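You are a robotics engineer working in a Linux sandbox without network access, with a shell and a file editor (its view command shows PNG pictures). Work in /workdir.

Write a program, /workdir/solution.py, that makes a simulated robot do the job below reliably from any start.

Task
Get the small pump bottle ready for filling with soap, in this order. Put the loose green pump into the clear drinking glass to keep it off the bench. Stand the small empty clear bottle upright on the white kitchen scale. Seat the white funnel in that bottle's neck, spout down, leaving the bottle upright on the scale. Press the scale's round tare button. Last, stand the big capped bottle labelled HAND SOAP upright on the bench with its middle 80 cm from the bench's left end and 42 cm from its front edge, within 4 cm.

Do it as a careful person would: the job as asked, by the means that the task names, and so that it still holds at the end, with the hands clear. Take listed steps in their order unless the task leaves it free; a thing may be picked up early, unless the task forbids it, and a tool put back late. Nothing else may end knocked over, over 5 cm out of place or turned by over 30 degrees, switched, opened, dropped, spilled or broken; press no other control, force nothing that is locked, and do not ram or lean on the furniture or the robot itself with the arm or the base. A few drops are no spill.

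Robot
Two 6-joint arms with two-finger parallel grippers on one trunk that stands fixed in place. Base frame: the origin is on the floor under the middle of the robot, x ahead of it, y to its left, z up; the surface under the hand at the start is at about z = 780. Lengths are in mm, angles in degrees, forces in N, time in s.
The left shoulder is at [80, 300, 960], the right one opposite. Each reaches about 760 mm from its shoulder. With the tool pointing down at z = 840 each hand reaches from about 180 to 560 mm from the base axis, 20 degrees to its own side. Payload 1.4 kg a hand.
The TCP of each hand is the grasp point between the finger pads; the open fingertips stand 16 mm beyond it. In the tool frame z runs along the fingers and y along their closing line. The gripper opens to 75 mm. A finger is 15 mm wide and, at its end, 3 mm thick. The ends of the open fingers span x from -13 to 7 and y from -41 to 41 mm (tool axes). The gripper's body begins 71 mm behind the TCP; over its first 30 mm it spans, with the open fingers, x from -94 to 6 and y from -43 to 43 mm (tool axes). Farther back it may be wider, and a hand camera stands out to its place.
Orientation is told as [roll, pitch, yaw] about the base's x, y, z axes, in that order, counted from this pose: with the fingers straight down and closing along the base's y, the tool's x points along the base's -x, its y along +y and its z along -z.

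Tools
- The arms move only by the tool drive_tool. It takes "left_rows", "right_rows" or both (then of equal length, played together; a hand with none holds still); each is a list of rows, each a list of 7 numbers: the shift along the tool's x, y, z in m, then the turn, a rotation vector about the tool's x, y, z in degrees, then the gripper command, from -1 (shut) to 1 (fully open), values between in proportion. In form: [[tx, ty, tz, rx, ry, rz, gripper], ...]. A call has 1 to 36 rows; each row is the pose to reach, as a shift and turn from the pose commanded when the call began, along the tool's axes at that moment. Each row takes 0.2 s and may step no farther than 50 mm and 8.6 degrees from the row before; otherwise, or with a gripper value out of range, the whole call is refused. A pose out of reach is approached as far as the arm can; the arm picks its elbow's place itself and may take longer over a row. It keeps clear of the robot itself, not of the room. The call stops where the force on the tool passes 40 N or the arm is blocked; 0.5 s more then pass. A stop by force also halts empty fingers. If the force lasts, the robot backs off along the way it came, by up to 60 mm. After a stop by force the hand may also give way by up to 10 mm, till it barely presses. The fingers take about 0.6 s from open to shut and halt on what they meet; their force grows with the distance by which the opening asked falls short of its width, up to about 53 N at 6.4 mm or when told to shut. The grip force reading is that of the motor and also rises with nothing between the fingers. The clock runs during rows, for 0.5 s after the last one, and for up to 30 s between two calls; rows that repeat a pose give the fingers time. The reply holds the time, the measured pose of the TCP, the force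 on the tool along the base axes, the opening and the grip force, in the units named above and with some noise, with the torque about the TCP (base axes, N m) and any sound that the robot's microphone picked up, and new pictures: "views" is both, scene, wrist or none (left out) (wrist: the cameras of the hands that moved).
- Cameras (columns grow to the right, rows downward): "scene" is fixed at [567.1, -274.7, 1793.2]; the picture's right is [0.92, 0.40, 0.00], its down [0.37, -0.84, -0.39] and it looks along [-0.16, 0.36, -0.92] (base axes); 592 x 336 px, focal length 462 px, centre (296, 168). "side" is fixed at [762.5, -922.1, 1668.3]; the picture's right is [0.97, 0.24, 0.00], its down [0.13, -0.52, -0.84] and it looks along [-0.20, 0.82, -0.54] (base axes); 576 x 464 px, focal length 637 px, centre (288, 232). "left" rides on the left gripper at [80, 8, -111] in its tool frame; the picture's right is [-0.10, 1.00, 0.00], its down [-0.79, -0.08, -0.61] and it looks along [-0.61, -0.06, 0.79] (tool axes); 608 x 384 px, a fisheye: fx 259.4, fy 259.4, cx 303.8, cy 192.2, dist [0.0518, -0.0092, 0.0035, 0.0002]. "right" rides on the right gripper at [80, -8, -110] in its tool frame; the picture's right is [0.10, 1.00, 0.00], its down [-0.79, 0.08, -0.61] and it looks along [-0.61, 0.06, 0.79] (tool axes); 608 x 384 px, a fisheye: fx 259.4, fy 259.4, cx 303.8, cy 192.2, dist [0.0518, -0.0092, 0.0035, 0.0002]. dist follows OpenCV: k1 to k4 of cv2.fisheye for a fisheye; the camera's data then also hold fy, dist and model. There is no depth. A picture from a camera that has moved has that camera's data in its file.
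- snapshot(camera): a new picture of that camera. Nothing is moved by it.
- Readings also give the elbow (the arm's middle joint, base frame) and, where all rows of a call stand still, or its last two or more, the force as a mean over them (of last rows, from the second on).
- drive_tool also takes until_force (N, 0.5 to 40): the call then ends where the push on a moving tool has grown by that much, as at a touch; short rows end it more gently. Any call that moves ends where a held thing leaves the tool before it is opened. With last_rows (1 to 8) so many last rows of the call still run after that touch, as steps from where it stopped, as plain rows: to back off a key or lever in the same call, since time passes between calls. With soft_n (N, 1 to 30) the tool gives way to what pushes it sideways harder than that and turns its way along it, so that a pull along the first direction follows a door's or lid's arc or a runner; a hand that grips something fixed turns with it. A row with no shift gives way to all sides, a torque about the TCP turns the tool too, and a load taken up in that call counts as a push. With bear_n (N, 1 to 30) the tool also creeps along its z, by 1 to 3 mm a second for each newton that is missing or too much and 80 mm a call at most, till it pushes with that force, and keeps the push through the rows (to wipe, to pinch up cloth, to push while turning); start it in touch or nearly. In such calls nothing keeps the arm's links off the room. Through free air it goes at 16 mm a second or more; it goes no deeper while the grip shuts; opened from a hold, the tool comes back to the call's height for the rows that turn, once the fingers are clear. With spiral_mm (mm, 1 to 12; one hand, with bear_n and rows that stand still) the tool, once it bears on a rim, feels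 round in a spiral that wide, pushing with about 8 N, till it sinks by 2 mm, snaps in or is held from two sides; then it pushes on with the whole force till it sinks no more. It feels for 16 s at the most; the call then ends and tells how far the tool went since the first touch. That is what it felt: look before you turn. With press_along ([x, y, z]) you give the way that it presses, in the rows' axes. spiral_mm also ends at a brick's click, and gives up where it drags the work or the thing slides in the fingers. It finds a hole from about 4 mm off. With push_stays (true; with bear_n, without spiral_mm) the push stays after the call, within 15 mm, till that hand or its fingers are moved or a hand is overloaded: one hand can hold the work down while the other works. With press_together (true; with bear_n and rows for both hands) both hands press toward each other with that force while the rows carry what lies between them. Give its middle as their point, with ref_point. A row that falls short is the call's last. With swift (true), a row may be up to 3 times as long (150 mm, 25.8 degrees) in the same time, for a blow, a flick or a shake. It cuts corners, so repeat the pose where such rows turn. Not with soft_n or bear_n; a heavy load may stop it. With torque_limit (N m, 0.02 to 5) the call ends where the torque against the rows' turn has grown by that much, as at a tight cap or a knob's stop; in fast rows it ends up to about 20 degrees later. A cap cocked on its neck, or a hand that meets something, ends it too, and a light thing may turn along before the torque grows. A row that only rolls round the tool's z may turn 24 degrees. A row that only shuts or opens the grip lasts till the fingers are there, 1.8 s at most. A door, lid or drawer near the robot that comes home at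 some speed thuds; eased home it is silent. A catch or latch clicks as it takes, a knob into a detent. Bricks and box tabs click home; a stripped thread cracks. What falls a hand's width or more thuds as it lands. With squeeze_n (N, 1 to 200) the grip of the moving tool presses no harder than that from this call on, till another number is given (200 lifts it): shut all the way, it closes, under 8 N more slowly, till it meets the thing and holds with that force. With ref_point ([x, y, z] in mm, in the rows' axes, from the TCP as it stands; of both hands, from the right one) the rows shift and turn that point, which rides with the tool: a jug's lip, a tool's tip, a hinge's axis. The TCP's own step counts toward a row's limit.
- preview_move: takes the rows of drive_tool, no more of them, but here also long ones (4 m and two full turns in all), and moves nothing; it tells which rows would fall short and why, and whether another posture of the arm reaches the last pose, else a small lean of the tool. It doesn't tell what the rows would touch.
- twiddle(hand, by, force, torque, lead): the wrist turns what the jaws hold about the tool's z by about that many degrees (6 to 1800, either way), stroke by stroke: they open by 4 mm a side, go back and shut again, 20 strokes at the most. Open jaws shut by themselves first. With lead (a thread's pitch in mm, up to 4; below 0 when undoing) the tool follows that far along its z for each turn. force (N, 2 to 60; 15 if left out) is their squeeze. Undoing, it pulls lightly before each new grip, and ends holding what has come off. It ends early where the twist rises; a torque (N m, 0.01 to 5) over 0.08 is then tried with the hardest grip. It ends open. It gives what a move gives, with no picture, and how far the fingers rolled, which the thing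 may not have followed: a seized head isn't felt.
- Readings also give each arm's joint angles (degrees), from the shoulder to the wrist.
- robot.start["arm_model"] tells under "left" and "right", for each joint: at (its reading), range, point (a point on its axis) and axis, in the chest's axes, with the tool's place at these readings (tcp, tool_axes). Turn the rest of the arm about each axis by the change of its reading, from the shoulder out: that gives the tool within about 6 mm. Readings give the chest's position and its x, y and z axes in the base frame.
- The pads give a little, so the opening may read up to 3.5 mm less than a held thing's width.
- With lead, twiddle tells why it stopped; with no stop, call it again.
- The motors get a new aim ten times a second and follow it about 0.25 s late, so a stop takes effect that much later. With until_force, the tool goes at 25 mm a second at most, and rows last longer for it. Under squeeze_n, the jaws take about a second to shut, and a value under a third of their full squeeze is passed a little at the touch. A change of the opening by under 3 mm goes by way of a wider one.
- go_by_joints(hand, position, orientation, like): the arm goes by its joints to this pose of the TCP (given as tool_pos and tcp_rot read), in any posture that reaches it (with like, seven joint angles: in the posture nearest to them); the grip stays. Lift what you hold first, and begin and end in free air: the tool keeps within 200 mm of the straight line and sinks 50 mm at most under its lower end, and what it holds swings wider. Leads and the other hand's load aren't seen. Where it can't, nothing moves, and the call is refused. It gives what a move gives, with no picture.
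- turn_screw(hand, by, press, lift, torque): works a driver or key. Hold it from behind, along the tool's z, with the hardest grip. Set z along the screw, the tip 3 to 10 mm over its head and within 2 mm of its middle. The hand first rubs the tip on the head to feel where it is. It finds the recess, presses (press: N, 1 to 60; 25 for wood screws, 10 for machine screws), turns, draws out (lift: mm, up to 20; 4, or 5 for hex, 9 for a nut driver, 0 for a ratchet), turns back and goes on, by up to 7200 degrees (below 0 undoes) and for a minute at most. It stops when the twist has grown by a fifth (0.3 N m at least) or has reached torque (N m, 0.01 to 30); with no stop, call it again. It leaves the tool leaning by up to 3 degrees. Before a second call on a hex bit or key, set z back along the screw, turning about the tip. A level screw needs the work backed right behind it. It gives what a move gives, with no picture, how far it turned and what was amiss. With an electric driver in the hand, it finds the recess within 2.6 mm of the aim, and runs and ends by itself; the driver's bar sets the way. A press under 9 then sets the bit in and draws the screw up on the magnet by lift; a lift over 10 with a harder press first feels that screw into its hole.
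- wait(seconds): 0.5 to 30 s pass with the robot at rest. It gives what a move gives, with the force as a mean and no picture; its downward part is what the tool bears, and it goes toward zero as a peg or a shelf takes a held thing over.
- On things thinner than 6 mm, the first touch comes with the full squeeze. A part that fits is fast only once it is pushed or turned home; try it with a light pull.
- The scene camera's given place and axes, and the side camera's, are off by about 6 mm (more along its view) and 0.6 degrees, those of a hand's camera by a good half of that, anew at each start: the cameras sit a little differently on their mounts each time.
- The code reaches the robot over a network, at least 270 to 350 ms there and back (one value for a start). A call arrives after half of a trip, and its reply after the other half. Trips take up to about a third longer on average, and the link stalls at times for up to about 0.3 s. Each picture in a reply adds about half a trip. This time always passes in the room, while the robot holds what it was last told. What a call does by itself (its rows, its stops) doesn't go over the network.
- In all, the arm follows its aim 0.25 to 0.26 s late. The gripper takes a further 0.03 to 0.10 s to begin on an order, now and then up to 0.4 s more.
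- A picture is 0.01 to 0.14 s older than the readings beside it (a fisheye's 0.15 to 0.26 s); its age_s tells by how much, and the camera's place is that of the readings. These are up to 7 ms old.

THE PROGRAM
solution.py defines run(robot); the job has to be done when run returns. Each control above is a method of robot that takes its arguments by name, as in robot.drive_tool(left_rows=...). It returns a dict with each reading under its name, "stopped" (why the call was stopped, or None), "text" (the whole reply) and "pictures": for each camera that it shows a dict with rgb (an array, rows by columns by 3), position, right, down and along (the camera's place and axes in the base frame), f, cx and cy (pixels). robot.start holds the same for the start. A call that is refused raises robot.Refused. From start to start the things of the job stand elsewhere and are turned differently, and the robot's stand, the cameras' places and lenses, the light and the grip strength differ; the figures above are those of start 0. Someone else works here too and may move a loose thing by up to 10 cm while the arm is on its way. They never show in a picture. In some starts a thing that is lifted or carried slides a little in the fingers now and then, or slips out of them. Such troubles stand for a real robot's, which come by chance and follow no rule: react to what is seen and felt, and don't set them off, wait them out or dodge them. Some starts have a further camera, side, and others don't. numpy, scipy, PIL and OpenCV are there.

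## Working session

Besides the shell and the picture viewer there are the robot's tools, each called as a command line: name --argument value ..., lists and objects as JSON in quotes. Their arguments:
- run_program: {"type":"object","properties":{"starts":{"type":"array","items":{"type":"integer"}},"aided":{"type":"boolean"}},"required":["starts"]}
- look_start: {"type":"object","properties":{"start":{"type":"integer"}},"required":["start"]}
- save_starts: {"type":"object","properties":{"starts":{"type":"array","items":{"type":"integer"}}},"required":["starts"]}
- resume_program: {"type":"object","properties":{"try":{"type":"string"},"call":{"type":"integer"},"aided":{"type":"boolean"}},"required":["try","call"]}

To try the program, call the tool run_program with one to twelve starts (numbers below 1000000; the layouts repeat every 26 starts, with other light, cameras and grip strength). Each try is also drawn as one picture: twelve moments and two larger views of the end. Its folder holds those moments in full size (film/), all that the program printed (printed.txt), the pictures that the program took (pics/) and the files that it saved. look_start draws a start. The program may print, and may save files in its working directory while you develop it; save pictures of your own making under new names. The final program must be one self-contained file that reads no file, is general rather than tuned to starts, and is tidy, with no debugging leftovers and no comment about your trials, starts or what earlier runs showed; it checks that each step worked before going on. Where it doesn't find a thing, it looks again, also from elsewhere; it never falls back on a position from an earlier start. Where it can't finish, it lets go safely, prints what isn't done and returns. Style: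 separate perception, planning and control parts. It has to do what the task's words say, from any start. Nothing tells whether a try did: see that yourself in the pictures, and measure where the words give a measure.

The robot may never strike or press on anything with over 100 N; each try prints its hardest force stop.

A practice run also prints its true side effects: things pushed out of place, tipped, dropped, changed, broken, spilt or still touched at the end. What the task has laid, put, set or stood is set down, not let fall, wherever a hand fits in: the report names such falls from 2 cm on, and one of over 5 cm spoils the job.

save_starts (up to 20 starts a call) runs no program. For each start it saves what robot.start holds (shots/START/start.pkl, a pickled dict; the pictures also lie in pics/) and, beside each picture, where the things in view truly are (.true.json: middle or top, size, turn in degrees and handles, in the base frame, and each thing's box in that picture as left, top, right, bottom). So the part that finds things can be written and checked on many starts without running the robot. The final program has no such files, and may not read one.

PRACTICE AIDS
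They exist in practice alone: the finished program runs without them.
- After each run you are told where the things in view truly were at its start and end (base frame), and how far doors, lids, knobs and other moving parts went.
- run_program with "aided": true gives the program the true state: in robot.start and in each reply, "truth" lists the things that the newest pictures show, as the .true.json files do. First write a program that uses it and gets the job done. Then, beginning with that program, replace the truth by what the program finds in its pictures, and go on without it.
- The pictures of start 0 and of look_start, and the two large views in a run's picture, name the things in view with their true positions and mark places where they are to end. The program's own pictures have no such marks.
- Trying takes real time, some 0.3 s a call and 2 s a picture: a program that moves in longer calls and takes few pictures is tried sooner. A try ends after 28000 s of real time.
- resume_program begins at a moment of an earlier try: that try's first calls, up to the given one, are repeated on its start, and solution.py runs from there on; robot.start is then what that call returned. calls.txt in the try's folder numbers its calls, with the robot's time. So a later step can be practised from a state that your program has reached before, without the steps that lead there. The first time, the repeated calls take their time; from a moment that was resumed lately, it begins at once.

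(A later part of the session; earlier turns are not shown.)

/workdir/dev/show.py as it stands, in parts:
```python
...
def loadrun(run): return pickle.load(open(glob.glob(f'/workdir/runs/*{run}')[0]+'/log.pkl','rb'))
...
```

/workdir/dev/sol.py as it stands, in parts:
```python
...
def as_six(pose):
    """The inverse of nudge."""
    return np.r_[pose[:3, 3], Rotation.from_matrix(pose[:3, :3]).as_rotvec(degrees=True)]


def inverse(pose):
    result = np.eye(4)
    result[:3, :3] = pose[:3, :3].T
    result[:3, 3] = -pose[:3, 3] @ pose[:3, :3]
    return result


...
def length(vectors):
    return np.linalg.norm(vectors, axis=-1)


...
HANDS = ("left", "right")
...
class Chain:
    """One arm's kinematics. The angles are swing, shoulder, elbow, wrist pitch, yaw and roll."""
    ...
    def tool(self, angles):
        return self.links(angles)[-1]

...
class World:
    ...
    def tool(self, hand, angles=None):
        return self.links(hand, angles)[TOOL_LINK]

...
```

```bash
cd /workdir; cat src/a_geometry.py src/b_robot.py; cat dev/hook.py; cat dev/t37.py
```

```text
"""Gets the small pump bottle ready for filling with soap.

The parts, in order: geometry, the robot's build, the things' shapes, perception, planning,
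control and the job. Lengths are in mm and angles in degrees; poses are 4 x 4 matrices.
"""
import contextlib
import copy
import itertools
from dataclasses import dataclass, field

import cv2
import numpy as np
from scipy import ndimage
from scipy.spatial import cKDTree
from scipy.spatial.transform import Rotation

# ======================================================================================
# Geometry
# ======================================================================================

X, Y, Z = np.eye(3)
BENCH_HEIGHT = 780.0


def turn(vector):
    """The pose that turns by a rotation vector."""
    pose = np.eye(4)
    pose[:3, :3] = cv2.Rodrigues(np.radians(vector))[0]
    return pose


def shift(vector):
    pose = np.eye(4)
    pose[:3, 3] = vector
    return pose


def nudge(six):
    """The pose of a shift (first three numbers) and a rotation vector (last three)."""
    pose = turn(six[3:])
    pose[:3, 3] = six[:3]
    return pose


def as_six(pose):
    """The inverse of nudge."""
    return np.r_[pose[:3, 3], Rotation.from_matrix(pose[:3, :3]).as_rotvec(degrees=True)]


def inverse(pose):
    result = np.eye(4)
    result[:3, :3] = pose[:3, :3].T
    result[:3, 3] = -pose[:3, 3] @ pose[:3, :3]
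    return result


def place(pose, points):
    return np.asarray(points) @ pose[:3, :3].T + pose[:3, 3]


def length(vectors):
    return np.linalg.norm(vectors, axis=-1)


def unit(vectors):
    return vectors / (length(vectors)[..., None] + 1e-12)


def wrapped(angle, period=360.0):
    return (angle + period / 2) % period - period / 2


def bearing(vector):
    return np.degrees(np.arctan2(vector[1], vector[0]))


def lean(pose):
    """The angle between a pose's z axis and the vertical."""
    return np.degrees(np.arccos(np.clip(pose[2, 2], -1, 1)))


def raised(pose, height):
    return shift(height * Z) @ pose


def backed(tool, distance):
    return tool @ shift(-distance * Z)


def straight(first, last, step=12.0):
    """Poses along a straight line that turn evenly from the first to the last."""
    change = as_six(inverse(first) @ last)
    count = int(max(length(change[:3]), 3 * length(change[3:])) / step) + 1
    return [first @ nudge(change * share) for share in np.linspace(0, 1, count + 1)[1:]]


def pointing(heading, tilt):
    """The tool's turn with its fingers tilted from straight down toward a heading."""
    return turn(heading * Z) @ turn((180 - tilt) * Y)


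def circle(count):
    angles = np.linspace(0, 2 * np.pi, count, endpoint=False)
    return np.c_[np.cos(angles), np.sin(angles), np.zeros(count)]


def spaced(first, last, step):
    """Evenly spaced values or points from first to last, no more than step apart."""
    span = np.linalg.norm(np.subtract(last, first))
    return np.linspace(first, last, int(np.ceil(span / step)) + 1)


def lattice(xs, ys, zs):
    return np.stack(np.meshgrid(xs, ys, zs, indexing="ij"), axis=-1).reshape(-1, 3)


def box_surface(low, high, step):
    points = lattice(*(spaced(a, b, step) for a, b in zip(low, high)))
    return points[((points == low) | (points == high)).any(axis=1)]
# ======================================================================================
# The robot's build
# ======================================================================================

HANDS = ("left", "right")
OTHER = {"left": "right", "right": "left"}
FULL_OPENING = 75.0
FINGER_TIP = 16.0


class Chain:
    """One arm's kinematics. The angles are swing, shoulder, elbow, wrist pitch, yaw and roll."""

    AXES = np.array([Z, Y, Y, Y, X, Z])
    SHOULDER, UPPER_ARM, FOREARM, WRIST = 20.0, 264.0, 252.2, 74.0
    TOOL = np.array([44.0, 0.0, 166.5])
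    LOW = np.array([-140.0, -80.0, 14.0, -74.0, -88.0, -118.0])
    HIGH = np.array([140.0, 118.0, 161.0, 101.7, 88.0, 118.0])

    def __init__(self, start, hand):
        x, y, _ = start["arm_model"][hand]["point"][0]
        self.base = np.add(start["chest position"], (x, y, 0.0))
        self.steps = [self.base, self.SHOULDER * X, self.UPPER_ARM * Z, self.FOREARM * Z,
                      self.WRIST * Z, 0 * Z]

    def links(self, angles):
        """The poses of the six links and, last, of the tool."""
        poses = [np.eye(4)]
        for step, axis, angle in zip(self.steps, self.AXES, angles):
            joint = turn(angle * axis)
            joint[:3, 3] = step
            poses.append(poses[-1] @ joint)
        return poses[1:] + [poses[-1] @ shift(self.TOOL)]

    def tool(self, angles):
        return self.links(angles)[-1]

    def solve(self, pose):
        """The elbow-up angles for a tool pose; beyond reach the elbow comes out straight."""
        wrist = place(pose, -self.TOOL) - self.base
        swing = bearing(wrist)
        axes = turn(-swing * Z) @ pose
        pitch = np.arctan2(axes[0, 2], axes[2, 2]) % (2 * np.pi)
        yaw = -np.arcsin(np.clip(axes[1, 2], -1, 1))
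        roll = np.arctan2(axes[1, 0], axes[1, 1])
        out = length(wrist[:2]) - self.SHOULDER - self.WRIST * np.sin(pitch)
        up = wrist[2] - self.WRIST * np.cos(pitch)
        upper, fore = self.UPPER_ARM, self.FOREARM
        elbow = np.arccos(np.clip((out**2 + up**2 - upper**2 - fore**2) / (2 * upper * fore), -1, 1))
        shoulder = np.arctan2(out, up) - np.arctan2(fore * np.sin(elbow), upper + fore * np.cos(elbow))
        return np.r_[swing, np.degrees([shoulder, elbow, pitch - shoulder - elbow, yaw, roll])]

    def levers(self, angles, point=(0, 0, 0)):
        """How far a point of the tool goes for each degree of each joint: one column a joint."""
        links = self.links(angles)
        return np.radians([np.cross(link[:3, :3] @ axis, place(links[-1], point) - link[:3, 3])
                           for link, axis in zip(links, self.AXES)]).T

    @staticmethod
    def burdens(angles):
        """How heavily the arm's own weight bears on each joint, in arbitrary units."""
        moments = np.sin(np.radians(np.cumsum(angles[1:4]))) * (2.0, 1.0, 0.5)
        return np.r_[0, np.cumsum(moments[::-1])[::-1], 0, 0]

    def slack(self, angles):
        """How far the tightest joint is from its end."""
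        return np.minimum(angles - self.LOW, self.HIGH - angles).min()


def finger_surface():
    """Points on the +y finger of a shut gripper."""
    heights, backs, widths = np.array([(-71, -94, 24), (-55, -94, 24), (-48, -76, 23), (-38, -50, 19),
                                       (-15, -33, 9.5), (4, -19, 5.5), (16, -9, 3)]).T
    return np.vstack([lattice(spaced(np.interp(z, heights, backs), 7, 12),
                              (0, np.interp(z, heights, widths)), [z])
                      for z in np.union1d(heights, np.arange(-32, 16, 7))])


FINGER = finger_surface()
TOOL_LINK = 6
LINK_PIECES = [
    (1, box_surface((-35, -40, -35), (35, 40, 299), 30)),
    (2, box_surface((-85, -45, -30), (32, 45, 80), 30)),
    (2, box_surface((-70, -34, 80), (0, 34, 190), 25)),
    (2, box_surface((-45, -36, 190), (32, 36, 284), 25)),
    (3, box_surface((-92, -36, -25), (32, 36, 106), 22)),
    (TOOL_LINK, np.vstack([31 * circle(12) + (-44, 0, z) for z in range(-160, -99, 20)])),
    (TOOL_LINK, box_surface((-94, -45, -101), (6, 45, -72), 15)),
]
CAMERA_PLACE = np.array([80.0, 0.0, -111.0])
CAMERA_PIECES = [
    (TOOL_LINK, box_surface((-15, -12, -135), (70, 12, -115), 20)),
    (TOOL_LINK, box_surface((70, -27, -141), (108, 27, -103), 19)),
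]


def hand_pieces(hand, opening):
    """The fingers and the rack that shows between them, as point sets in the tool's frame."""
    finger = FINGER + opening / 2 * Y
    rack = box_surface((-5, -45, -72), (6, 32 - opening / 2, -63), 20)
    return [finger, finger * (1, -1, 1), rack * (1, 1 if hand == "right" else -1, 1)]
# ---- dev hook
import pickle as _pk, traceback as _tb, time as _time, zlib as _z
class _Rec:
    def __init__(s,robot):
        s.r=robot;s.Refused=robot.Refused;s.start=robot.start;s.log=[('start',{},robot.start)];s.out=[];s.truth={};s.looks=[];s.moves=[];s.take(robot.start)
    def take(s,r):
        for t in r.get('truth') or []:
            o=s.truth.get(t['name']);s.truth[t['name']]=t
            if o and t['name'] in ('kitchen scale','tumbler','clear bottle','small funnel','soap refill bottle','green pump') and length(np.subtract(t['centre'],o['centre']))>2.5: s.say('      true',t['name'],o['centre'],'->',t['centre'])
    def say(s,*a): s.out.append('%3d '%(len(s.log)-1)+' '.join(str(x) for x in a))
    def __getattr__(s,n):
        def f(**k):
            r=getattr(s.r,n)(**k);s.log.append((n,k,r));s.take(r)
            extra=[l for l in r['text'].split('\n') if not l.startswith(('left_','right_','chest','time_s','truth')) and 'joints allow' not in l and 'stop' not in l[:5] and n!='snapshot']
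            if extra or r['stopped']: s.say('TEXT',r['stopped'],extra)
            return r
        return f
def _trace(rec):
    np.set_printoptions(suppress=True,precision=1,linewidth=220)
    def wrap(cls,name,before=None,after=None):
        if not hasattr(cls,name): return
        old=getattr(cls,name);old=getattr(old,'old',old)
        def new(self,*a,**k):
            b=before(self,*a,**k) if before else None
            r=old(self,*a,**k)
            if after: after(self,b,r,*a,**k)
            return r
        new.old=old;setattr(cls,name,new)
    rec.depth=0
    def tb(self,*a): rec.depth+=1
    def ta(self,b,r,pic,name,*a):
        rec.depth-=1
        if r[0]>.25: rec.say('    try',name,'%.2f'%r[0],place(r[1],SHAPES[name].middle()).round(),round(lean(r[1])),round(bearing(r[1][:3,2])))
    wrap(Tracker,'try_out',tb,ta)
    def ob(self,pic,*a,**k): return self.world.tool(pic.camera)[:3,3] if pic.camera in HANDS else 0
    def oa(self,b,r,pic,*a,**k):
        if rec.depth: return
        w=self.world;h=w.held(pic.camera) if pic.camera in HANDS else None
        rec.say('  look',pic.camera,ob(self,pic)-b,' '.join(f'{n[:3]}{v:.2f}' for n,v in r.items()),*(('grip',as_six(w.grip(h))) if h else ()))
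        rec.looks.append((len(rec.log)-1,pic.camera,w.camera(pic),{n:w.pose(n) for n in w.things},r,np.packbits(pic.open),{h:w.tool(h) for h in HANDS}))
    wrap(Tracker,'observe',ob,oa)
    def fa(self,b,r,path,*a,**k):
        w=self.world;h=self.hand;t=w.tool(h)
        rec.say('  move',h,'t',self.reply['time_s'],t[:3,3],'err',t[:3,3]-w.tool(h,path[-1])[:3,3],'F',w.force[h],'w',w.opening[h])
        rec.moves.append((h,b,path[-1],self.chain.solve(self.commanded),w.angles[h],self.load,w.held(h)))
    wrap(Arm,'follow',lambda self,*a,**k:self.world.angles[self.hand],fa)
    wrap(Arm,'grip',None,lambda self,b,r,*a,**k:rec.say('  grip',a,'w',self.world.opening[self.hand],self.reply[self.hand+'_grasp_force']))
    wrap(Finder,'best',None,lambda self,b,r,name,*a:rec.say('  find',name,self.picture.camera,*[f'{s:.2f}{p[:2,3].round()}' for s,p in r[:4]]))
    for n in ('grasp','press'): wrap(Planner,n,None,lambda self,b,r,*a,n=n,**k:rec.say('plan',n,*a[:1],r and (r.hand,float(round(r.cost,1)),'tilt',round(180-lean(r.tool)))))
    for C in (Scout,Handler):
      for n,f in list(vars(C).items()):
        if callable(f) and n not in('picture','expect','__init__','convincing','has_slipped','check_hold','guesses','take_overview','sources'):
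            wrap(C,n,lambda self,*a,n=n,**k:rec.say(n.upper(),*[x for x in a if isinstance(x,str)]))
    wrap(Trouble,'__init__',lambda self,*a:rec.say('TROUBLE',*a))
_run=run
def run(robot):
    rec=_Rec(robot);_trace(rec);t=_time.process_time()
    try: _run(rec)
    except Exception: rec.say(_tb.format_exc());print(_tb.format_exc()[-400:])
    finally:
        open('trace.txt','w').write('\n'.join(rec.out)+'\n')
        open('log.pkl','wb').write(_pk.dumps((rec.log,rec.looks,rec.moves)))
        print(len(rec.log),'calls; cpu %.0f;'%(_time.process_time()-t),[l.split()[0] for l in rec.out if 'TROUBLE' in l][:9])
from show import *
log,looks,moves=loadrun('018_start14');print(len(log[7][1]['left_rows']),log[7][2]['text'][:900])
log,looks,moves=loadrun('018_start7');print(len(log[149][1]['right_rows']),[l for l in log[149][2]['text'].split('\n') if 'reach' in l])
for i in (119,121,139,141): print(i,log[i][2]['right_tool_pos'],log[i][2]['right_wrist_force'],log[i][2]['right_joint angles'],np.array(log[i][1]['right_rows'][-1])*[1e3,1e3,1e3,1,1,1,1],len(log[i][1]['right_rows']))
for d in sorted(sum((glob.glob('/workdir/runs/'+a+'*') for a in ('017','018')),[])):
    if not os.path.exists(d+'/log.pkl'): continue
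    log,looks,moves=loadrun(d.split('/')[-1]);ch={h:Chain(log[0][2],h) for h in HANDS};s=''
    for h,a0,want,cmd,got,load,held in moves:
        c=ch[h];L=c.levers(got)[2];gain=L@(Arm.GIVE_PER_NM*np.degrees(L)/1000)
        if held=='soap': s+=' | L%.1f g%.0f lead %.0f err %.0f'%(load,gain,(c.tool(cmd)-c.tool(got))[2,3],(c.tool(got)-c.tool(want))[2,3])+str((cmd-got)[1:4])
    print(d[-10:],s[:330])
```

```bash
cd /workdir/dev; cat show.py | head -40; cat > t38.py <<'EOF'
from show import *
np.set_printoptions(suppress=True,precision=1,linewidth=220)
import sys
for run in sys.argv[1:]:
    log,looks,moves=loadrun(run)
    print(run)
    for i,(n,k,r) in enumerate(log):
        if n=='drive_tool' and r['stopped']:
            h='right' if 'right_rows' in k else 'left'
            rows=np.array(k[h+'_rows'])*[1e3,1e3,1e3,1,1,1,1]
            p=log[i-1][2]
            print(i,len(rows),r['stopped'][:22],'last',rows[-1][:6],'laststep',(rows[-1]-rows[-2])[:6],'t %.1f'%(r['time_s']-p['time_s']))
            print('     ',p[h+'_tool_pos'],p[h+'_tcp_rot'],'->',r[h+'_tool_pos'],r[h+'_tcp_rot'],r[h+'_wrist_force'],r[h+'_joint angles'])
EOF
export OMP_NUM_THREADS=1; grep -l "blocked" ../runs/*/trace.txt; python t38.py 019_start20 019_start17 019_start22
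```

```text
from dbg import *
import sys
def loadrun(run): return pickle.load(open(glob.glob(f'/workdir/runs/*{run}')[0]+'/log.pkl','rb'))
def draw(log,look,name=None,size=int(os.environ.get("SZ",360))):
    i,c,cam,P,sup,op,tools=look;pic=Picture(c,next(l[2]['pictures'][c] for l in log[i::-1] if c in l[2]['pictures']))
    if name: im=crop(pic,cam,P[name],SHAPES[name],size,1.5)
    else:
        im=pic.rgb.astype(np.uint8);pic.open=np.unpackbits(op)[:pic.open.size].reshape(pic.open.shape)
        for n,p in P.items():
            if n not in SHAPES: continue
            rel=inverse(cam)@p;px,_=pic.trace(SHAPES[n].outline(inverse(rel)[:3,3]),rel);px=px[pic.shows(px)];px=px[np.unique(px//5,axis=0,return_index=True)[1]].round().astype(int);im[px[:,1],px[:,0]]=(255,0,255)
        if c in HANDS: im=im[::-1,::-1].copy()
    cv2.putText(im,str(i),(4,16),0,.55,(255,255,0),1);return im
if __name__=='__main__':
    ims=[];name=None
    for a in sys.argv[1:]:
        if '_' in a: log,looks,_=loadrun(a)
        elif a.isdigit(): ims.append(draw(log,min(looks[::-1],key=lambda l:abs(l[0]-int(a))),name))
        else: name=None if a=='all' else a
    save('a.png',mosaic(ims,min(len(ims),5 if max(i.shape[1] for i in ims)<400 else 3)))
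../runs/012_start7/trace.txt
../runs/018_start7/trace.txt
../runs/019_start17/trace.txt
../runs/019_start20/trace.txt
../runs/019_start22/trace.txt
019_start20Traceback (most recent call last):
  File "/workdir/dev/t38.py", line 12, in <module>
    print(i,len(rows),r['stopped'][:22],'last',rows[-1][:6],'laststep',(rows[-1]-rows[-2])[:6],'t %.1f'%(r['time_s']-p['time_s']))
                                                                                                                     ~^^^^^^^^^^
KeyError: 'time_s'
```

```bash
cd /workdir/dev; sed -i "s/p=log\[i-1\]\[2\]/p=next(l[2] for l in log[i-1::-1] if 'time_s' in l[2])/" t38.py; export OMP_NUM_THREADS=1;  python t38.py 019_start20 019_start17 019_start22 018_start7
```

```text
019_start20
118 9 stopped in row 9 (righ last [-120.2   -9.4   -3.9    1.   -12.    -0.1] laststep [-9.  -0.7 -0.8  0.1 -1.1 -0. ] t 4.0
      [779.4, -79.5, 975.4] [-89.3, -85.9, 106.7] -> [776.7, -80.7, 979.8] [-48.8, -84.1, 66.4] [2.2, 0.8, -1.2] [17.2, 66.5, 0.0, 43.0, -15.6, 89.8, -4.5]
121 10 stopped in row 10 (rig last [ 41.8 -95.  -90.4   7.9   1.3  -0.3] laststep [ 1.6 -3.8 -3.7  0.3  0.1 -0. ] t 4.3
      [776.2, -81.0, 1033.7] [-104.0, -85.2, 121.4] -> [719.8, -197.5, 976.6] [-53.3, -85.7, 62.8] [-1.4, -0.1, -0.9] [8.9, 44.7, 0.0, 86.5, -38.7, 89.5, -3.5]
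122 9 stopped in row 9 (righ last [-100.    -6.    -1.     0.7  -10.7   -0.2] laststep [-8.1 -0.5 -0.5  0.1 -1.1 -0. ] t 3.1
      [719.8, -197.5, 976.6] [-53.3, -85.7, 62.8] -> [715.5, -198.4, 988.1] [-34.2, -83.9, 43.9] [0.9, -0.5, -2.1] [8.9, 42.2, 0.0, 85.5, -32.7, 89.5, -3.5]
123 9 stopped in row 9 (righ last [-99.3  -6.   -5.    0.7 -10.7  -0.2] laststep [-8.  -0.5 -0.8  0.1 -1.1 -0. ] t 3.2
      [715.5, -198.4, 988.1] [-34.2, -83.9, 43.9] -> [710.3, -198.7, 1015.2] [-35.6, -84.0, 45.3] [1.6, 0.6, -1.7] [9.0, 38.8, 0.0, 85.0, -28.9, 89.5, -3.6]
124 9 stopped in row 9 (righ last [-98.8  -6.   -6.7   0.7 -10.7  -0.2] laststep [-8.  -0.5 -0.9  0.1 -1.1 -0. ] t 3.1
      [710.3, -198.7, 1015.2] [-35.6, -84.0, 45.3] -> [706.6, -198.6, 1040.3] [-35.9, -84.0, 45.6] [-0.2, 0.8, -1.8] [9.0, 36.2, 0.0, 83.3, -24.6, 89.4, -3.6]
125 9 stopped in row 9 (righ last [-98.4  -6.   -8.6   0.7 -10.7  -0.2] laststep [-8.  -0.5 -1.1  0.1 -1.1 -0. ] t 3.1
      [706.6, -198.6, 1040.3] [-35.9, -84.0, 45.6] -> [701.2, -198.9, 1064.2] [-35.6, -83.8, 45.4] [0.8, -0.6, -0.4] [9.1, 33.7, 0.0, 81.7, -20.4, 89.5, -3.6]
126 9 stopped in row 9 (righ last [-97.3  -6.1 -10.5   0.7 -10.6  -0.2] laststep [-8.  -0.5 -1.3  0.1 -1.1 -0. ] t 3.3
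      [701.2, -198.9, 1064.2] [-35.6, -83.8, 45.4] -> [695.9, -199.3, 1088.6] [-35.4, -83.7, 45.2] [1.7, -0.3, -0.4] [9.1, 31.5, 0.0, 79.3, -15.7, 89.5, -3.7]
127 9 stopped in row 9 (righ last [-95.1  -6.  -11.8   0.7 -10.4  -0.2] laststep [-7.9 -0.5 -1.4  0.1 -1.1 -0. ] t 3.2
      [695.9, -199.3, 1088.6] [-35.4, -83.7, 45.2] -> [691.5, -200.4, 1110.0] [-34.3, -83.4, 44.1] [-0.8, 0.1, -2.2] [9.1, 30.1, 0.0, 76.4, -10.9, 89.5, -3.8]
128 9 stopped in row 9 (righ last [-87.2  -5.6 -10.3   0.7  -9.7  -0.2] laststep [-7.6 -0.5 -1.3  0.1 -1.  -0. ] t 3.1
      [691.5, -200.4, 1110.0] [-34.3, -83.4, 44.1] -> [690.3, -200.5, 1126.5] [-32.2, -82.9, 42.0] [-0.1, -0.5, -1.1] [9.1, 29.9, 0.0, 72.4, -6.3, 89.5, -3.8]
019_start17
122 9 stopped in row 9 (righ last [-114.3    0.5    2.6   -0.1  -11.5   -0.4] laststep [-9.   0.1 -0.4 -0.  -1.1 -0. ] t 4.2
      [760.2, -25.5, 952.9] [172.3, -88.8, -149.4] -> [756.6, -26.2, 955.7] [5.6, -87.2, 17.5] [-0.7, 0.2, -1.5] [21.0, 67.3, 0.0, 47.9, -22.4, 87.9, 0.2]
019_start22
115 9 stopped in row 9 (righ last [-103.8   -0.3  -24.6   -0.   -11.1    0.3] laststep [-7.9 -0.  -2.1 -0.  -1.   0. ] t 3.9
      [678.1, 37.9, 965.5] [0.4, -73.5, 26.8] -> [671.5, 34.2, 969.2] [-0.2, -69.0, 27.5] [1.3, 0.3, -0.9] [29.0, 55.2, 0.0, 51.9, 3.9, 91.6, 0.5]
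018_start7
123 11 stopped in row 8 (righ last [ -10.1  -99.3 -116.8    8.6   -0.2   -2.5] laststep [-0.6 -3.4 -4.3  0.3 -0.  -0.1] t 3.4
      [754.0, -10.1, 987.0] [123.8, -85.2, -101.4] -> [714.8, -87.3, 1038.2] [160.6, -78.0, -143.4] [-6.1, -2.5, 1.4] [18.1, 47.5, 0.0, 80.7, -49.5, 91.2, 3.8]
141 14 stopped in row 14 (rig last [-99.2   7.2  -2.7  -0.8 -10.5   0.1] laststep [-5.6  0.4 -0.5 -0.1 -0.7  0. ] t 5.1
      [751.5, -17.4, 958.8] [50.8, -84.8, -29.2] -> [749.4, -17.9, 961.1] [30.8, -82.3, -9.3] [-1.2, -0.5, -1.0] [22.1, 66.0, 0.0, 45.6, -15.0, 90.4, 4.0]
```

```bash
cd /workdir/dev; cat > t39.py <<'EOF'
from show import *
np.set_printoptions(suppress=True,precision=1,linewidth=220)
out=[]
for d in sorted(sum((glob.glob('/workdir/runs/'+a+'*') for a in sys.argv[1:]),[])):
    if not os.path.exists(d+'/log.pkl'): continue
    try: log,looks,moves=loadrun(d.split('/')[-1])
    except Exception: continue
    ch={h:Chain(log[0][2],h) for h in HANDS}
    for m in moves:
        if len(m)<7: continue
        h,a0,want,cmd,got,load,held=m
        c=ch[h]
        if held=='soap' and load>1:
            lag=as_six(inverse(c.tool(got))@c.tool(cmd))
            out.append((length(lag[:3]),length(lag[3:]),d[-11:],h,load,(c.tool(got)-c.tool(want))[2,3],cmd-got,length((c.tool(got)-c.tool(a0))[:3,3])))
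for key in (0,1):
  for o in sorted(out,key=lambda o:-o[key])[:14]: print('%.0f mm %.1f deg %s %s L%.1f err %.0f'%o[:6],o[6],'moved %.0f'%o[7])
  print()
print(len(out),np.percentile([o[0] for o in out],[10,25,50,75,90]))
EOF
export OMP_NUM_THREADS=1; python t39.py 012 013 014 015 016 017 018 019
```

```text
85 mm 10.9 deg /018_start1 right L4.5 err 5 [ 0.1 -3.6 -1.4 -5.8  0.2 -0. ] moved 27
84 mm 10.5 deg 019_start16 right L4.5 err 6 [-0.1 -3.1 -2.8 -4.7 -0.2  0. ] moved 30
82 mm 10.6 deg 018_start12 right L4.5 err 6 [ 0.1 -3.  -2.4 -5.1  0.1 -0.1] moved 28
81 mm 10.7 deg /018_start7 right L4.5 err 6 [ 0.2 -3.1 -2.2 -5.4  0.3 -0.1] moved 28
81 mm 10.6 deg /018_start8 right L4.5 err 5 [ 0.  -2.9 -2.2 -5.5 -0.1 -0.1] moved 27
79 mm 9.6 deg /012_start1 right L4.0 err -19 [ 0.1 -3.1 -2.4 -4.1 -0.4 -0.2] moved 4
76 mm 10.2 deg 019_start19 right L4.5 err 10 [ 0.1 -3.1 -1.6 -5.5  0.2  0. ] moved 34
71 mm 9.7 deg /017_start6 right L4.5 err 0 [-0.  -3.1 -1.7 -5.  -0.2 -0.1] moved 23
70 mm 9.2 deg 012_start11 right L4.0 err -15 [-0.1 -3.3 -1.5 -4.4 -0.1  0.5] moved 9
67 mm 10.0 deg /018_start1 right L4.2 err 3 [-0.1 -2.9 -0.7 -6.4 -0.  -0.2] moved 137
67 mm 9.6 deg 019_start16 right L4.1 err 3 [-0.2 -2.9 -1.  -5.8 -0.   0.1] moved 133
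66 mm 8.9 deg /012_start6 right L4.0 err -13 [ 0.  -3.  -1.7 -4.2 -0.1  0.1] moved 11
66 mm 9.2 deg /018_start6 right L4.5 err 6 [ 0.  -3.1 -1.1 -5.   0.  -0. ] moved 28
65 mm 9.2 deg 018_start12 right L4.1 err 2 [-0.3 -2.8 -1.4 -5.  -0.4  0.2] moved 126

85 mm 10.9 deg /018_start1 right L4.5 err 5 [ 0.1 -3.6 -1.4 -5.8  0.2 -0. ] moved 27
81 mm 10.7 deg /018_start7 right L4.5 err 6 [ 0.2 -3.1 -2.2 -5.4  0.3 -0.1] moved 28
81 mm 10.6 deg /018_start8 right L4.5 err 5 [ 0.  -2.9 -2.2 -5.5 -0.1 -0.1] moved 27
82 mm 10.6 deg 018_start12 right L4.5 err 6 [ 0.1 -3.  -2.4 -5.1  0.1 -0.1] moved 28
84 mm 10.5 deg 019_start16 right L4.5 err 6 [-0.1 -3.1 -2.8 -4.7 -0.2  0. ] moved 30
76 mm 10.2 deg 019_start19 right L4.5 err 10 [ 0.1 -3.1 -1.6 -5.5  0.2  0. ] moved 34
67 mm 10.0 deg /018_start1 right L4.2 err 3 [-0.1 -2.9 -0.7 -6.4 -0.  -0.2] moved 137
65 mm 9.9 deg 019_start19 right L3.8 err -2 [-0.  -2.7 -0.9 -6.2  0.2 -0. ] moved 116
71 mm 9.7 deg /017_start6 right L4.5 err 0 [-0.  -3.1 -1.7 -5.  -0.2 -0.1] moved 23
67 mm 9.6 deg 019_start16 right L4.1 err 3 [-0.2 -2.9 -1.  -5.8 -0.   0.1] moved 133
79 mm 9.6 deg /012_start1 right L4.0 err -19 [ 0.1 -3.1 -2.4 -4.1 -0.4 -0.2] moved 4
70 mm 9.2 deg 012_start11 right L4.0 err -15 [-0.1 -3.3 -1.5 -4.4 -0.1  0.5] moved 9
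65 mm 9.2 deg 018_start12 right L4.1 err 2 [-0.3 -2.8 -1.4 -5.  -0.4  0.2] moved 126
64 mm 9.2 deg 019_start15 left L4.5 err 2 [ 0.1 -2.9 -1.6 -4.7  0.1 -0.2] moved 26

81 [26.4 33.1 39.7 58.1 70.3]
```

```bash
cd /workdir/dev; cat > t40.py <<'EOF'
from show import *
np.set_printoptions(suppress=True,precision=1,linewidth=220)
for run in sys.argv[1:]:
    log,looks,moves=loadrun(run)
    ch={h:Chain(log[0][2],h) for h in HANDS}
    print(run)
    on=False
    for i,(n,k,r) in enumerate(log):
        if n!='drive_tool': continue
        h='right' if 'right_rows' in k else 'left'
        if k.get('squeeze_n')==200 and k[h+'_rows'][0][6]==-1: on=True;cnt=0
        elif 'squeeze_n' in k: on=False
        if on:
            cnt+=1
            if cnt>int(os.environ.get('N',6)): continue
            rows=np.array(k[h+'_rows'])*[1e3,1e3,1e3,1,1,1,1]
            p=next(l[2] for l in log[i-1::-1] if 'time_s' in l[2])
            print(i,len(rows),str(r['stopped'])[11:17],rows[-1][:6],'t %.2f'%(r['time_s']-p['time_s']),r[h+'_tool_pos'],r[h+'_wrist_force'],r[h+'_moment'],np.array(r[h+'_joint angles'])[[0,1,3,4,5,6]])
    for m in moves:
        h,a0,want,cmd,got,load,held=m
        if held=='soap': print('   L%.1f'%load,cmd-got,want-got)
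EOF
export OMP_NUM_THREADS=1; N=14 python t40.py 019_start20; N=5 python t40.py 019_start17 019_start22 019_start16
```

```text
019_start20
116 2  [0. 0. 0. 0. 0. 0.] t 2.40 [779.4, -79.5, 975.4] [-0.3, -0.7, 1.5] [0.01, 0.15, 0.07] [ 17.2  67.2  46.3 -23.5  89.8  -4.1]
118 9 row 9  [-120.2   -9.4   -3.9    1.   -12.    -0.1] t 4.00 [776.7, -80.7, 979.8] [2.2, 0.8, -1.2] [0.08, -0.16, -0.01] [ 17.2  66.5  43.  -15.6  89.8  -4.5]
119 9  [-108.4   -8.4   -7.7    0.9  -11.1   -0.1] t 2.60 [776.2, -81.0, 1033.7] [14.9, 3.9, -3.8] [-0.07, 0.17, 0.0] [ 17.2  63.2  42.1 -16.4  89.8  -4.7]
121 10 row 10 [ 41.8 -95.  -90.4   7.9   1.3  -0.3] t 4.30 [719.8, -197.5, 976.6] [-1.4, -0.1, -0.9] [0.09, -0.04, 0.01] [  8.9  44.7  86.5 -38.7  89.5  -3.5]
122 9 row 9  [-100.    -6.    -1.     0.7  -10.7   -0.2] t 3.10 [715.5, -198.4, 988.1] [0.9, -0.5, -2.1] [-0.02, -0.04, 0.01] [  8.9  42.2  85.5 -32.7  89.5  -3.5]
123 9 row 9  [-99.3  -6.   -5.    0.7 -10.7  -0.2] t 3.20 [710.3, -198.7, 1015.2] [1.6, 0.6, -1.7] [-0.02, -0.04, -0.02] [  9.   38.8  85.  -28.9  89.5  -3.6]
124 9 row 9  [-98.8  -6.   -6.7   0.7 -10.7  -0.2] t 3.10 [706.6, -198.6, 1040.3] [-0.2, 0.8, -1.8] [0.04, -0.2, 0.01] [  9.   36.2  83.3 -24.6  89.4  -3.6]
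125 9 row 9  [-98.4  -6.   -8.6   0.7 -10.7  -0.2] t 3.10 [701.2, -198.9, 1064.2] [0.8, -0.6, -0.4] [0.03, -0.12, -0.02] [  9.1  33.7  81.7 -20.4  89.5  -3.6]
126 9 row 9  [-97.3  -6.1 -10.5   0.7 -10.6  -0.2] t 3.30 [695.9, -199.3, 1088.6] [1.7, -0.3, -0.4] [0.02, -0.07, 0.03] [  9.1  31.5  79.3 -15.7  89.5  -3.7]
127 9 row 9  [-95.1  -6.  -11.8   0.7 -10.4  -0.2] t 3.20 [691.5, -200.4, 1110.0] [-0.8, 0.1, -2.2] [-0.01, -0.05, 0.01] [  9.1  30.1  76.4 -10.9  89.5  -3.8]
128 9 row 9  [-87.2  -5.6 -10.3   0.7  -9.7  -0.2] t 3.10 [690.3, -200.5, 1126.5] [-0.1, -0.5, -1.1] [0.04, -0.2, -0.01] [ 9.1 29.9 72.4 -6.3 89.5 -3.8]
129 9  [-80.7  -5.3  -8.9   0.6  -9.1  -0.1] t 2.80 [692.4, -199.9, 1175.7] [9.9, 1.6, -1.9] [0.03, 0.13, 0.03] [ 9.1 29.6 66.8 -5.9 89.5 -4. ]
131 21  [ 189.4  -48.8 -269.8  -21.7    0.3   -6.5] t 6.20 [457.8, -299.4, 990.2] [-1.3, 2.1, -0.1] [0.06, 0.19, -0.09] [-17.5   3.  152.9 -68.7  41.8  -6.6]
133 6  [ 4.   0.8 -1.3  0.1  0.3 -0.7] t 3.20 [458.2, -300.4, 984.1] [2.7, -0.5, -5.1] [-0.01, 0.02, -0.05] [-17.6   4.1 153.1 -69.4  41.9  -7.5]
165 2  [0. 0. 0. 0. 0. 0.] t 2.40 [495.5, -301.3, 968.1] [-2.5, -1.6, 0.2] [-0.05, -0.01, 0.01] [  0.   -1.8 131.9 -14.6  89.3  -4.6]
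167 9  [-65.6  -4.9 -17.9   0.6  -8.   -0.1] t 3.90 [497.6, -302.3, 994.7] [1.8, 0.1, -7.4] [-0.03, -0.06, 0.02] [ -0.1  -4.  128.   -9.   89.3  -4.6]
169 17  [-77.7 101.9 222.7  -8.7  -0.3  -3.1] t 5.40 [732.7, -196.2, 999.0] [-16.0, -3.2, -7.2] [0.02, -0.1, -0.01] [ 9.  51.6 49.2 13.2 89.7 -4.4]
171 15  [86.7  4.3 14.7 -0.3  8.3  0.1] t 4.80 [734.3, -196.1, 969.5] [-5.8, -0.4, 2.0] [-0.05, 0.3, 0.03] [ 9.  52.  55.4  6.3 89.7 -4.9]
   L4.5 [ 0.  -0.9 -5.  -0.2  0.   0.1] [ 0.   2.4 -2.7  5.3  0.   0.2]
   L4.5 [-0.  -0.6 -2.9 -0.1  0.1  0.2] [-0.   0.8 -0.7  5.3  0.1  0.2]
   L2.6 [-1.7 -8.9 -0.4 12.  -2.  -4.5] [-1.5 -7.6  0.  15.2 -1.5 -4.2]
   L2.3 [-1.8 -9.6 -0.  12.2 -2.1 -4.5] [-1.5 -8.5  0.3 14.  -1.7 -4.2]
   L3.0 [-1.8 -9.9  0.  12.5 -2.2 -4.4] [-1.6 -8.5  0.4 15.1 -1.7 -4.1]
   L3.1 [ -1.7 -10.2   0.   12.7  -1.9  -4.4] [-1.4 -8.9  0.5 15.4 -1.5 -4.1]
   L3.3 [ -1.8 -10.2   0.2  12.6  -1.9  -4.3] [-1.6 -8.8  0.7 15.5 -1.5 -4. ]
   L3.2 [ -1.8 -10.6   0.2  12.9  -2.2  -4.6] [-1.6 -9.2  0.6 15.7 -1.7 -4.2]
   L3.4 [ -1.9 -10.6   0.   13.1  -2.6  -4.4] [-1.7 -9.2  0.5 16.  -2.2 -4. ]
   L3.5 [ -1.6 -10.8   0.4  13.2  -2.   -4.7] [-1.4 -9.3  0.9 16.2 -1.6 -4.4]
   L3.2 [ -2.1 -12.8   0.8  16.9  -2.4  -5.6] [ -1.9 -11.4   1.2  19.8  -2.1  -5.3]
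   L4.5 [ 0.1 -2.  -1.9 -4.   0.3 -0.1] [ 0.2 -0.1  0.2  0.5  0.1  0.1]
   L4.2 [ 0.1 -0.7 -2.6 -3.3 -0.1 -0.6] [-0.1  0.5 -0.6  0.9  0.1 -0.4]
   L0.0 [-0.1  1.1  0.1  0.8  0.2 -0.2] [-0.1  0.3 -0.3  1.1  0.2  0.2]
019_start17
120 2  [0. 0. 0. 0. 0. 0.] t 2.20 [760.2, -25.5, 952.9] [-0.1, 0.1, 1.1] [-0.03, 0.05, -0.02] [ 20.9  69.   49.1 -29.3  88.    0.2]
122 9 row 9  [-114.3    0.5    2.6   -0.1  -11.5   -0.4] t 4.20 [756.6, -26.2, 955.7] [-0.7, 0.2, -1.5] [0.05, -0.14, -0.05] [ 21.   67.3  47.9 -22.4  87.9   0.2]
123 9  [-110.     0.5   -4.    -0.   -11.2   -0.4] t 2.70 [756.5, -25.8, 1011.3] [8.5, 2.7, -6.2] [-0.06, 0.06, -0.02] [ 21.   63.6  47.5 -23.5  88.    0.1]
125 11  [  31.7  -89.6 -116.8    8.2    0.2   -1.8] t 4.30 [687.4, -150.1, 973.0] [7.3, 2.2, -5.9] [-0.03, 0.16, -0.03] [ 12.9  43.   97.3 -53.7  88.1   0. ]
127 12  [ 80.8   1.8 -12.9  -0.2   9.1  -0.2] t 4.30 [692.4, -148.9, 951.2] [-5.5, -0.4, 2.3] [-0.03, 0.22, -0.08] [ 12.9  46.4  96.  -55.1  88.   -0.2]
   L4.5 [-0.  -1.3 -4.  -0.6 -0.1  0.1] [-0.   2.1 -1.8  4.9 -0.1  0.1]
   L2.5 [-0.2 -2.7 -1.6 -0.5 -0.2 -0.5] [-0.  -0.7 -1.2  3.3 -0.  -0.3]
   L0.0 [-0.1 -0.   0.3  3.2 -0.  -0.8] [ 0.1 -0.8  0.9  1.5  0.1 -0.6]
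019_start22
113 2  [0. 0. 0. 0. 0. 0.] t 2.20 [678.1, 37.9, 965.5] [-0.2, -0.8, 0.2] [0.05, 0.08, -0.01] [29.  55.2 56.4 -5.1 91.6  0.6]
115 9 row 9  [-103.8   -0.3  -24.6   -0.   -11.1    0.3] t 3.90 [671.5, 34.2, 969.2] [1.3, 0.3, -0.9] [0.0, 0.0, 0.03] [29.  55.2 51.9  3.9 91.6  0.5]
116 9  [-90.1  -0.3 -25.2  -0.1  -9.7   0.3] t 2.70 [677.4, 35.1, 1022.8] [13.3, 7.7, -3.0] [-0.04, 0.12, -0.07] [28.8 52.8 48.8  3.7 91.6  0.5]
118 10  [ 56.7 -97.  -88.5   9.1  -1.9   0.9] t 3.90 [633.9, -93.7, 987.1] [8.9, 4.3, -2.9] [-0.06, 0.16, -0.03] [ 20.4  30.8  96.8 -24.5  92.3   0.4]
120 13  [69.7  5.3  7.1 -0.7  8.3 -0.4] t 4.40 [635.3, -87.9, 964.5] [-5.5, -1.8, 0.4] [-0.04, 0.31, -0.04] [ 20.7  33.6  96.8 -25.9  92.1   0.7]
   L4.5 [ 0.1 -0.8 -3.8  0.5 -0.1  0. ] [ 0.1  2.  -1.7  5.3 -0.1  0. ]
   L2.3 [-0.  -2.4 -1.5 -0.1 -0.1 -0.5] [ 0.2 -0.5 -1.1  3.2 -0.1 -0.4]
   L0.0 [-0.   0.2 -0.7  3.6 -0.1 -0.9] [-0.1 -0.5 -0.1  3.1  0.1 -0.5]
019_start16
149 2  [0. 0. 0. 0. 0. 0.] t 2.40 [799.3, -76.4, 940.5] [-5.0, -1.1, 1.7] [0.02, -0.04, 0.03] [ 16.6  80.2  31.8 -25.7  88.3  -2.7]
151 9  [-122.1   -5.5    4.6    0.5  -12.3   -0.5] t 3.60 [799.2, -76.5, 970.3] [-4.5, -1.3, -5.6] [0.04, 0.0, -0.01] [ 16.6  77.7  31.  -23.4  88.3  -2.6]
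153 10  [   3.6 -100.2  -89.3    7.9    0.3   -2.8] t 3.90 [746.6, -198.5, 966.1] [10.8, 1.9, -6.8] [-0.01, 0.16, -0.05] [  8.1  54.1  80.4 -50.   87.8  -3.2]
155 15  [104.4   5.9 -31.6  -0.6  12.5  -0.7] t 4.90 [745.4, -199.0, 938.8] [-3.9, -0.9, 3.1] [0.06, 0.45, 0.03] [  8.1  56.6  81.  -52.   88.1  -3.5]
   L4.5 [-0.1 -3.1 -2.8 -4.7 -0.2  0. ] [-0.   0.5 -0.5  1.  -0.1 -0.1]
   L4.1 [-0.2 -2.9 -1.  -5.8 -0.   0.1] [0.  0.1 0.  0.4 0.2 0.3]
   L0.0 [-0.2  1.1  0.3  0.1 -0.  -0.8] [-0.   0.3 -0.   0.5 -0.1 -0.6]
```

```bash
cd /workdir; rm -rf src_v3; cp -r src src_v3; cd dev; cat ed.py; ./tr 019_start14 100 187 170 | grep -v "SEEK_IN_HAND\|look .* \[[-0. ]*\] soa" | head -120
```

```text
def sub(f,*pairs):
    f='/workdir/src/'+f if not f.startswith('/') else f
    s=open(f).read()
    for a,b in zip(pairs[::2],pairs[1::2]):
        assert s.count(a)==1,(s.count(a),a)
        s=s.replace(a,b)
    open(f,'w').write(s)
def between(f,a,b,new):
    f='/workdir/src/'+f if not f.startswith('/') else f
    s=open(f).read();assert s.count(a)==1,(s.count(a),a);i=s.index(a);j=s.index(b,i+1) if b else len(s)
    open(f,'w').write(s[:i]+new+s[j:])
100 true small funnel [629, -119, 837] -> [501, 282, 992]
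101 true small funnel [501, 282, 992] -> [501, 283, 984]
101 move left t 223.7 [ 499.4 285.8 1015.3] err [2. 2.8 0.5] F [-0.3 -0.9 1.9] w 62.9
101 SECOND_CAMERA left
102 move right t 230.5 [ 380. 125.2 1051. ] err [-0.7 -0.2 0.7] F [-1.7 -2.5 -0.4] w 75.0
104 look left [ 0. -0.6 -0.1] soa0.64 fun0.87 bot0.85 grip [ 57.3 -5. 35. -39.2 -113.6 17.7]
104 look right [-1.3 0.5 -2.2] sca0.95 soa0.60 fun0.82 bot0.77 end0.97
104 look left [-0. 0. 0.] fun0.89 grip [ 57.2 -5.1 34.8 -40.2 -114.1 18.2]
104 look right [-0. -0. 0.1] fun0.84
104 look left [-0. 0. 0.] fun0.89 grip [ 57.1 -5. 34.5 -40.5 -114.9 18.1]
104 look right [ 0. 0. -0.] fun0.82
104 look left [ 0. -0. -0.1] fun0.88 grip [ 57.2 -5.1 34.5 -40.8 -114.7 18.2]
104 look right [-0. 0. 0.] fun0.84
104 look left [-0. 0. 0.] fun0.89 grip [ 57.2 -5.1 35. -37.5 -114.6 16.8]
104 look right [-0. -0. 0.1] fun0.83
104 look left [-0. 0. -0.] fun0.89 grip [ 57.1 -5. 34.6 -38.7 -115.4 17. ]
104 look right [ 0. 0. -0.] fun0.84
104 look left [ 0. -0. -0.1] fun0.89 grip [ 57.2 -5.1 34.5 -39.2 -115.2 17.2]
104 look right [ 0. -0. 0.] fun0.83
104 REACH
104 REACH
105 true small funnel [500, 283, 983] -> [502, 287, 969]
105 move left t 235.5 [ 501.4 285.8 1000. ] err [ 1.6 2.3 -1. ] F [ 0.3 -0.1 2. ] w 62.9
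106 move left t 237.2 [ 501. 284.4 1000.2] err [ 1.2 1.1 -0.7] F [1.7 1. 0.3] w 62.9
107 move left t 238.9 [500.1 283.8 998.9] err [ 0.3 0.6 -2.1] F [3. 0.5 0.6] w 62.9
109 look left [ 0.1 1.3 -0.2] soa0.62 fun0.87 bot0.67 grip [ 57. -4.9 34.6 -40.3 -114.7 17.9]
109 look right [ 0. 0.1 -0. ] sca0.95 soa0.57 fun0.84 bot0.78 end0.97
109 look left [-0. 0. 0.] fun0.87 grip [ 57. -4.9 34.7 -40.3 -114.5 18.1]
109 look right [-0. -0. 0.] fun0.85
109 look left [-0. 0. 0.] fun0.87 grip [ 56.8 -4.9 34.5 -41.1 -115.3 18. ]
109 look right [0. 0. 0.] fun0.85
109 look left [ 0.1 -0. -0.1] fun0.86 grip [ 56.9 -4.9 34.5 -41.2 -115.1 18.2]
109 look right [-0. -0. 0.] fun0.84
109 look left [-0. 0. 0.] fun0.87 grip [ 57. -4.9 34.8 -40.5 -114.1 18.4]
109 look right [-0. -0. 0.] fun0.84
109 look left [-0. 0. -0.] fun0.86 grip [ 56.8 -4.9 34.5 -40.5 -115.5 17.7]
109 look right [0. 0. 0.] fun0.86
109 look left [ 0.1 -0. -0.1] fun0.86 grip [ 56.9 -4.9 34.5 -39.2 -115.6 17.2]
109 look right [-0. -0. 0.] fun0.83
110 true small funnel [501, 285, 967] -> [502, 282, 972]
110 move left t 243.5 [ 501.7 283.5 1003.2] err [1.3 0.2 2.7] F [-2.1 -1. -3.2] w 62.9
111 move left t 245.2 [ 501.7 283.8 1003.1] err [1.2 0.5 2.6] F [ 1.8 -1. 1.4] w 62.9
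112 move left t 246.9 [ 501.9 283.3 1002.9] err [1.5 0. 2.4] F [3.1 0.3 2.2] w 62.9
113 move left t 248.6 [ 501.9 283.5 1002.9] err [1.5 0.2 2.4] F [ 1.5 -0.7 -0.1] w 62.9
114 move left t 250.2 [ 502.1 283.4 1003.1] err [1.7 0.1 2.6] F [3.1 0.1 1.2] w 62.9
116 look left [-0.2 -0.6 -0.5] soa0.61 fun0.90 bot0.79 grip [ 57.1 -4.7 34.2 -40.4 -114.9 18. ]
116 look right [-0. 0.1 -0.1] sca0.95 soa0.60 fun0.83 bot0.81 end0.97
116 look left [-0. 0. 0.] fun0.90 grip [ 57.2 -4.7 34.5 -40.4 -114.1 18.3]
116 look right [-0. 0. -0.] fun0.84
116 look left [ 0. -0. -0.] fun0.89 grip [ 56.9 -4.7 34.2 -41.3 -115.1 18.1]
116 look right [ 0. 0. -0.] fun0.85
116 look left [ 0.1 -0. -0. ] fun0.88 grip [ 56.8 -4.7 34.3 -41.1 -115.4 17.9]
116 look right [-0. 0. -0.] fun0.84
116 look left [-0. 0. 0.] fun0.91 grip [ 57.2 -4.7 34.8 -39.6 -113.9 18. ]
116 look right [-0. 0. -0.] fun0.84
116 look left [ 0. -0. -0.] fun0.89 grip [ 56.9 -4.7 34.3 -41.2 -115.2 18. ]
116 look right [ 0. 0. -0.] fun0.84
116 look left [ 0.1 -0. -0. ] fun0.88 grip [ 56.8 -4.7 34.3 -41.9 -115.1 18.3]
116 look right [-0. 0. -0.] fun0.84
117 true small funnel [503, 282, 972] -> [501, 282, 969]
117 move left t 254.8 [500.3 283.2 999.5] err [-0.3 0.1 -0.9] F [ 2.2 -0.5 0.1] w 62.9
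119 look left [ 0.2 -0.5 0.4] soa0.62 fun0.89 bot0.66 grip [ 57.2 -4.8 34.3 -41. -115.1 18.1]
119 look right [-0. 0.1 -0. ] sca0.95 soa0.62 fun0.84 bot0.79 end0.97
119 look left [-0. 0. 0.] fun0.89 grip [ 57.3 -4.8 34.7 -40.1 -114.6 17.9]
119 look right [-0. 0. -0.] fun0.84
119 look left [ 0. -0. -0.] fun0.88 grip [ 57. -4.8 34.5 -41.3 -115.4 18. ]
119 look right [ 0. 0. -0.] fun0.84
119 look left [ 0.1 -0. 0. ] fun0.88 grip [ 56.8 -4.8 34.6 -41.9 -115.5 18.1]
119 look right [-0. 0. -0.] fun0.84
119 look left [-0. 0. 0.] fun0.90 grip [ 57.3 -4.8 34.9 -40.8 -113.7 18.7]
119 look right [-0. 0. -0.] fun0.83
119 look left [ 0. -0. -0.] fun0.88 grip [ 57. -4.8 34.5 -42.4 -115.1 18.7]
119 look right [ 0. 0. -0.] fun0.86
119 look left [ 0.1 -0. -0. ] fun0.88 grip [ 56.8 -4.8 34.6 -42.4 -115.3 18.5]
119 look right [-0. 0. -0.] fun0.83
119 REACH
120 true small funnel [501, 282, 969] -> [502, 282, 952]
120 move left t 259.5 [502.3 284.1 982.9] err [ 1.7 0.9 -0.8] F [0.2 0.2 2.2] w 62.9
122 look left [-0. -0.7 0.1] soa0.62 fun0.83 bot0.73 grip [ 56.5 -5.2 34.6 -41.6 -115.4 17.8]
122 look right [-0. 0. -0.1] sca0.94 soa0.62 fun0.78 bot0.78 end0.97
122 look left [-0. 0. 0.] fun0.83 grip [ 56.8 -5.2 34.7 -41.4 -114.8 18.2]
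122 look right [-0. -0. -0.] fun0.77
122 look left [-0. 0. 0.] fun0.83 grip [ 56.5 -5.1 34.5 -42. -115.5 18.2]
122 look right [-0. -0. 0.] fun0.79
122 look left [-0. 0. 0.1] fun0.83 grip [ 56.3 -5.1 34.6 -41.7 -116. 17.8]
122 look right [-0. -0. 0.] fun0.78
122 look left [-0. 0. 0.] fun0.84 grip [ 56.8 -5.2 34.9 -40.5 -114.5 18. ]
122 look right [-0. -0. -0.] fun0.77
122 look left [-0. 0. 0.] fun0.83 grip [ 56.5 -5.1 34.5 -41.7 -115.6 18.1]
122 look right [-0. -0. 0.] fun0.79
122 look left [ 0. -0. -0.] fun0.83 grip [ 56.7 -5.1 34.5 -41.7 -115.4 18.2]
122 look right [-0. -0. -0.] fun0.77
122 REACH
123 true small funnel [502, 282, 952] -> [505, 283, 930]
123 move left t 264.7 [504.7 284.2 961.3] err [3.8 0.7 3.1] F [ 0.3 -0.6 3.1] w 62.9
125 look left [-0. -0.5 -0.1] sca0.95 soa0.64 fun0.75 bot0.63 grip [ 56.9 -5. 34.5 -40.8 -115.6 17.8]
125 look right [-0.2 0.2 -0.1] sca0.94 soa0.61 fun0.80 bot0.47 end0.97
125 look left [-0. 0. 0.] fun0.75 grip [ 57.2 -5. 34.8 -41.1 -114.3 18.8]
125 look right [-0. 0. -0.] fun0.80
125 look left [-0. 0. 0.] fun0.74 grip [ 57. -4.9 34.5 -41.5 -115.3 18.5]
125 look right [ 0. 0. -0.] fun0.81
125 look left [-0. 0. 0.] fun0.74 grip [ 56.9 -5. 34.5 -41.3 -115.5 18.2]
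125 look right [-0. 0. -0.] fun0.80
125 look left [-0. 0. 0.] fun0.76 grip [ 57.3 -5. 35.3 -39.5 -113.4 18.5]
125 look right [-0. 0. -0.] fun0.80
125 look left [-0. 0. 0.] fun0.75 grip [ 57. -4.9 34.5 -41.6 -115.3 18.5]
125 look right [ 0. 0. -0.] fun0.81
125 look left [-0. 0. 0.] fun0.75 grip [ 56.9 -5. 34.5 -41.6 -115.5 18.3]
125 look right [-0. 0. -0.] fun0.80
125 LET_GO left
126 true small funnel [505, 283, 930] -> [501, 282, 930]
126 grip (75,) w 74.8 0.0
127 look left [-0.3 0.2 0.1] sca0.95 soa0.63 fun0.77 bot0.72
128 move left t 272.3 [441.7 285.6 999.4] err [ 1.9 2.3 -0.2] F [2.8 0.6 1.1] w 74.8
129 look left [-0.3 1.3 -0.8] sca0.93 soa0.62 fun0.70 bot0.71
129 REVIEW
130 move right t 279.8 [ 77.5 -521. 1046.8] err [-0.9 0.8 0.8] F [ 1.3 -1.5 2. ] w 75.0
131 move left t 284.4 [ 83.3 514.5 1046.1] err [ 1.2 -0.7 4.5] F [ 1.4 0.3 -1.3] w 74.8
132 look scene 0 fro0.95 sca0.79 soa0.64 pum0.79 fun0.77 gla0.95 bot0.65 end0.97
132 look scene 0 fro0.95 sca0.79 soa0.65 pum0.79 fun0.77 gla0.95 bot0.66 end0.97
```

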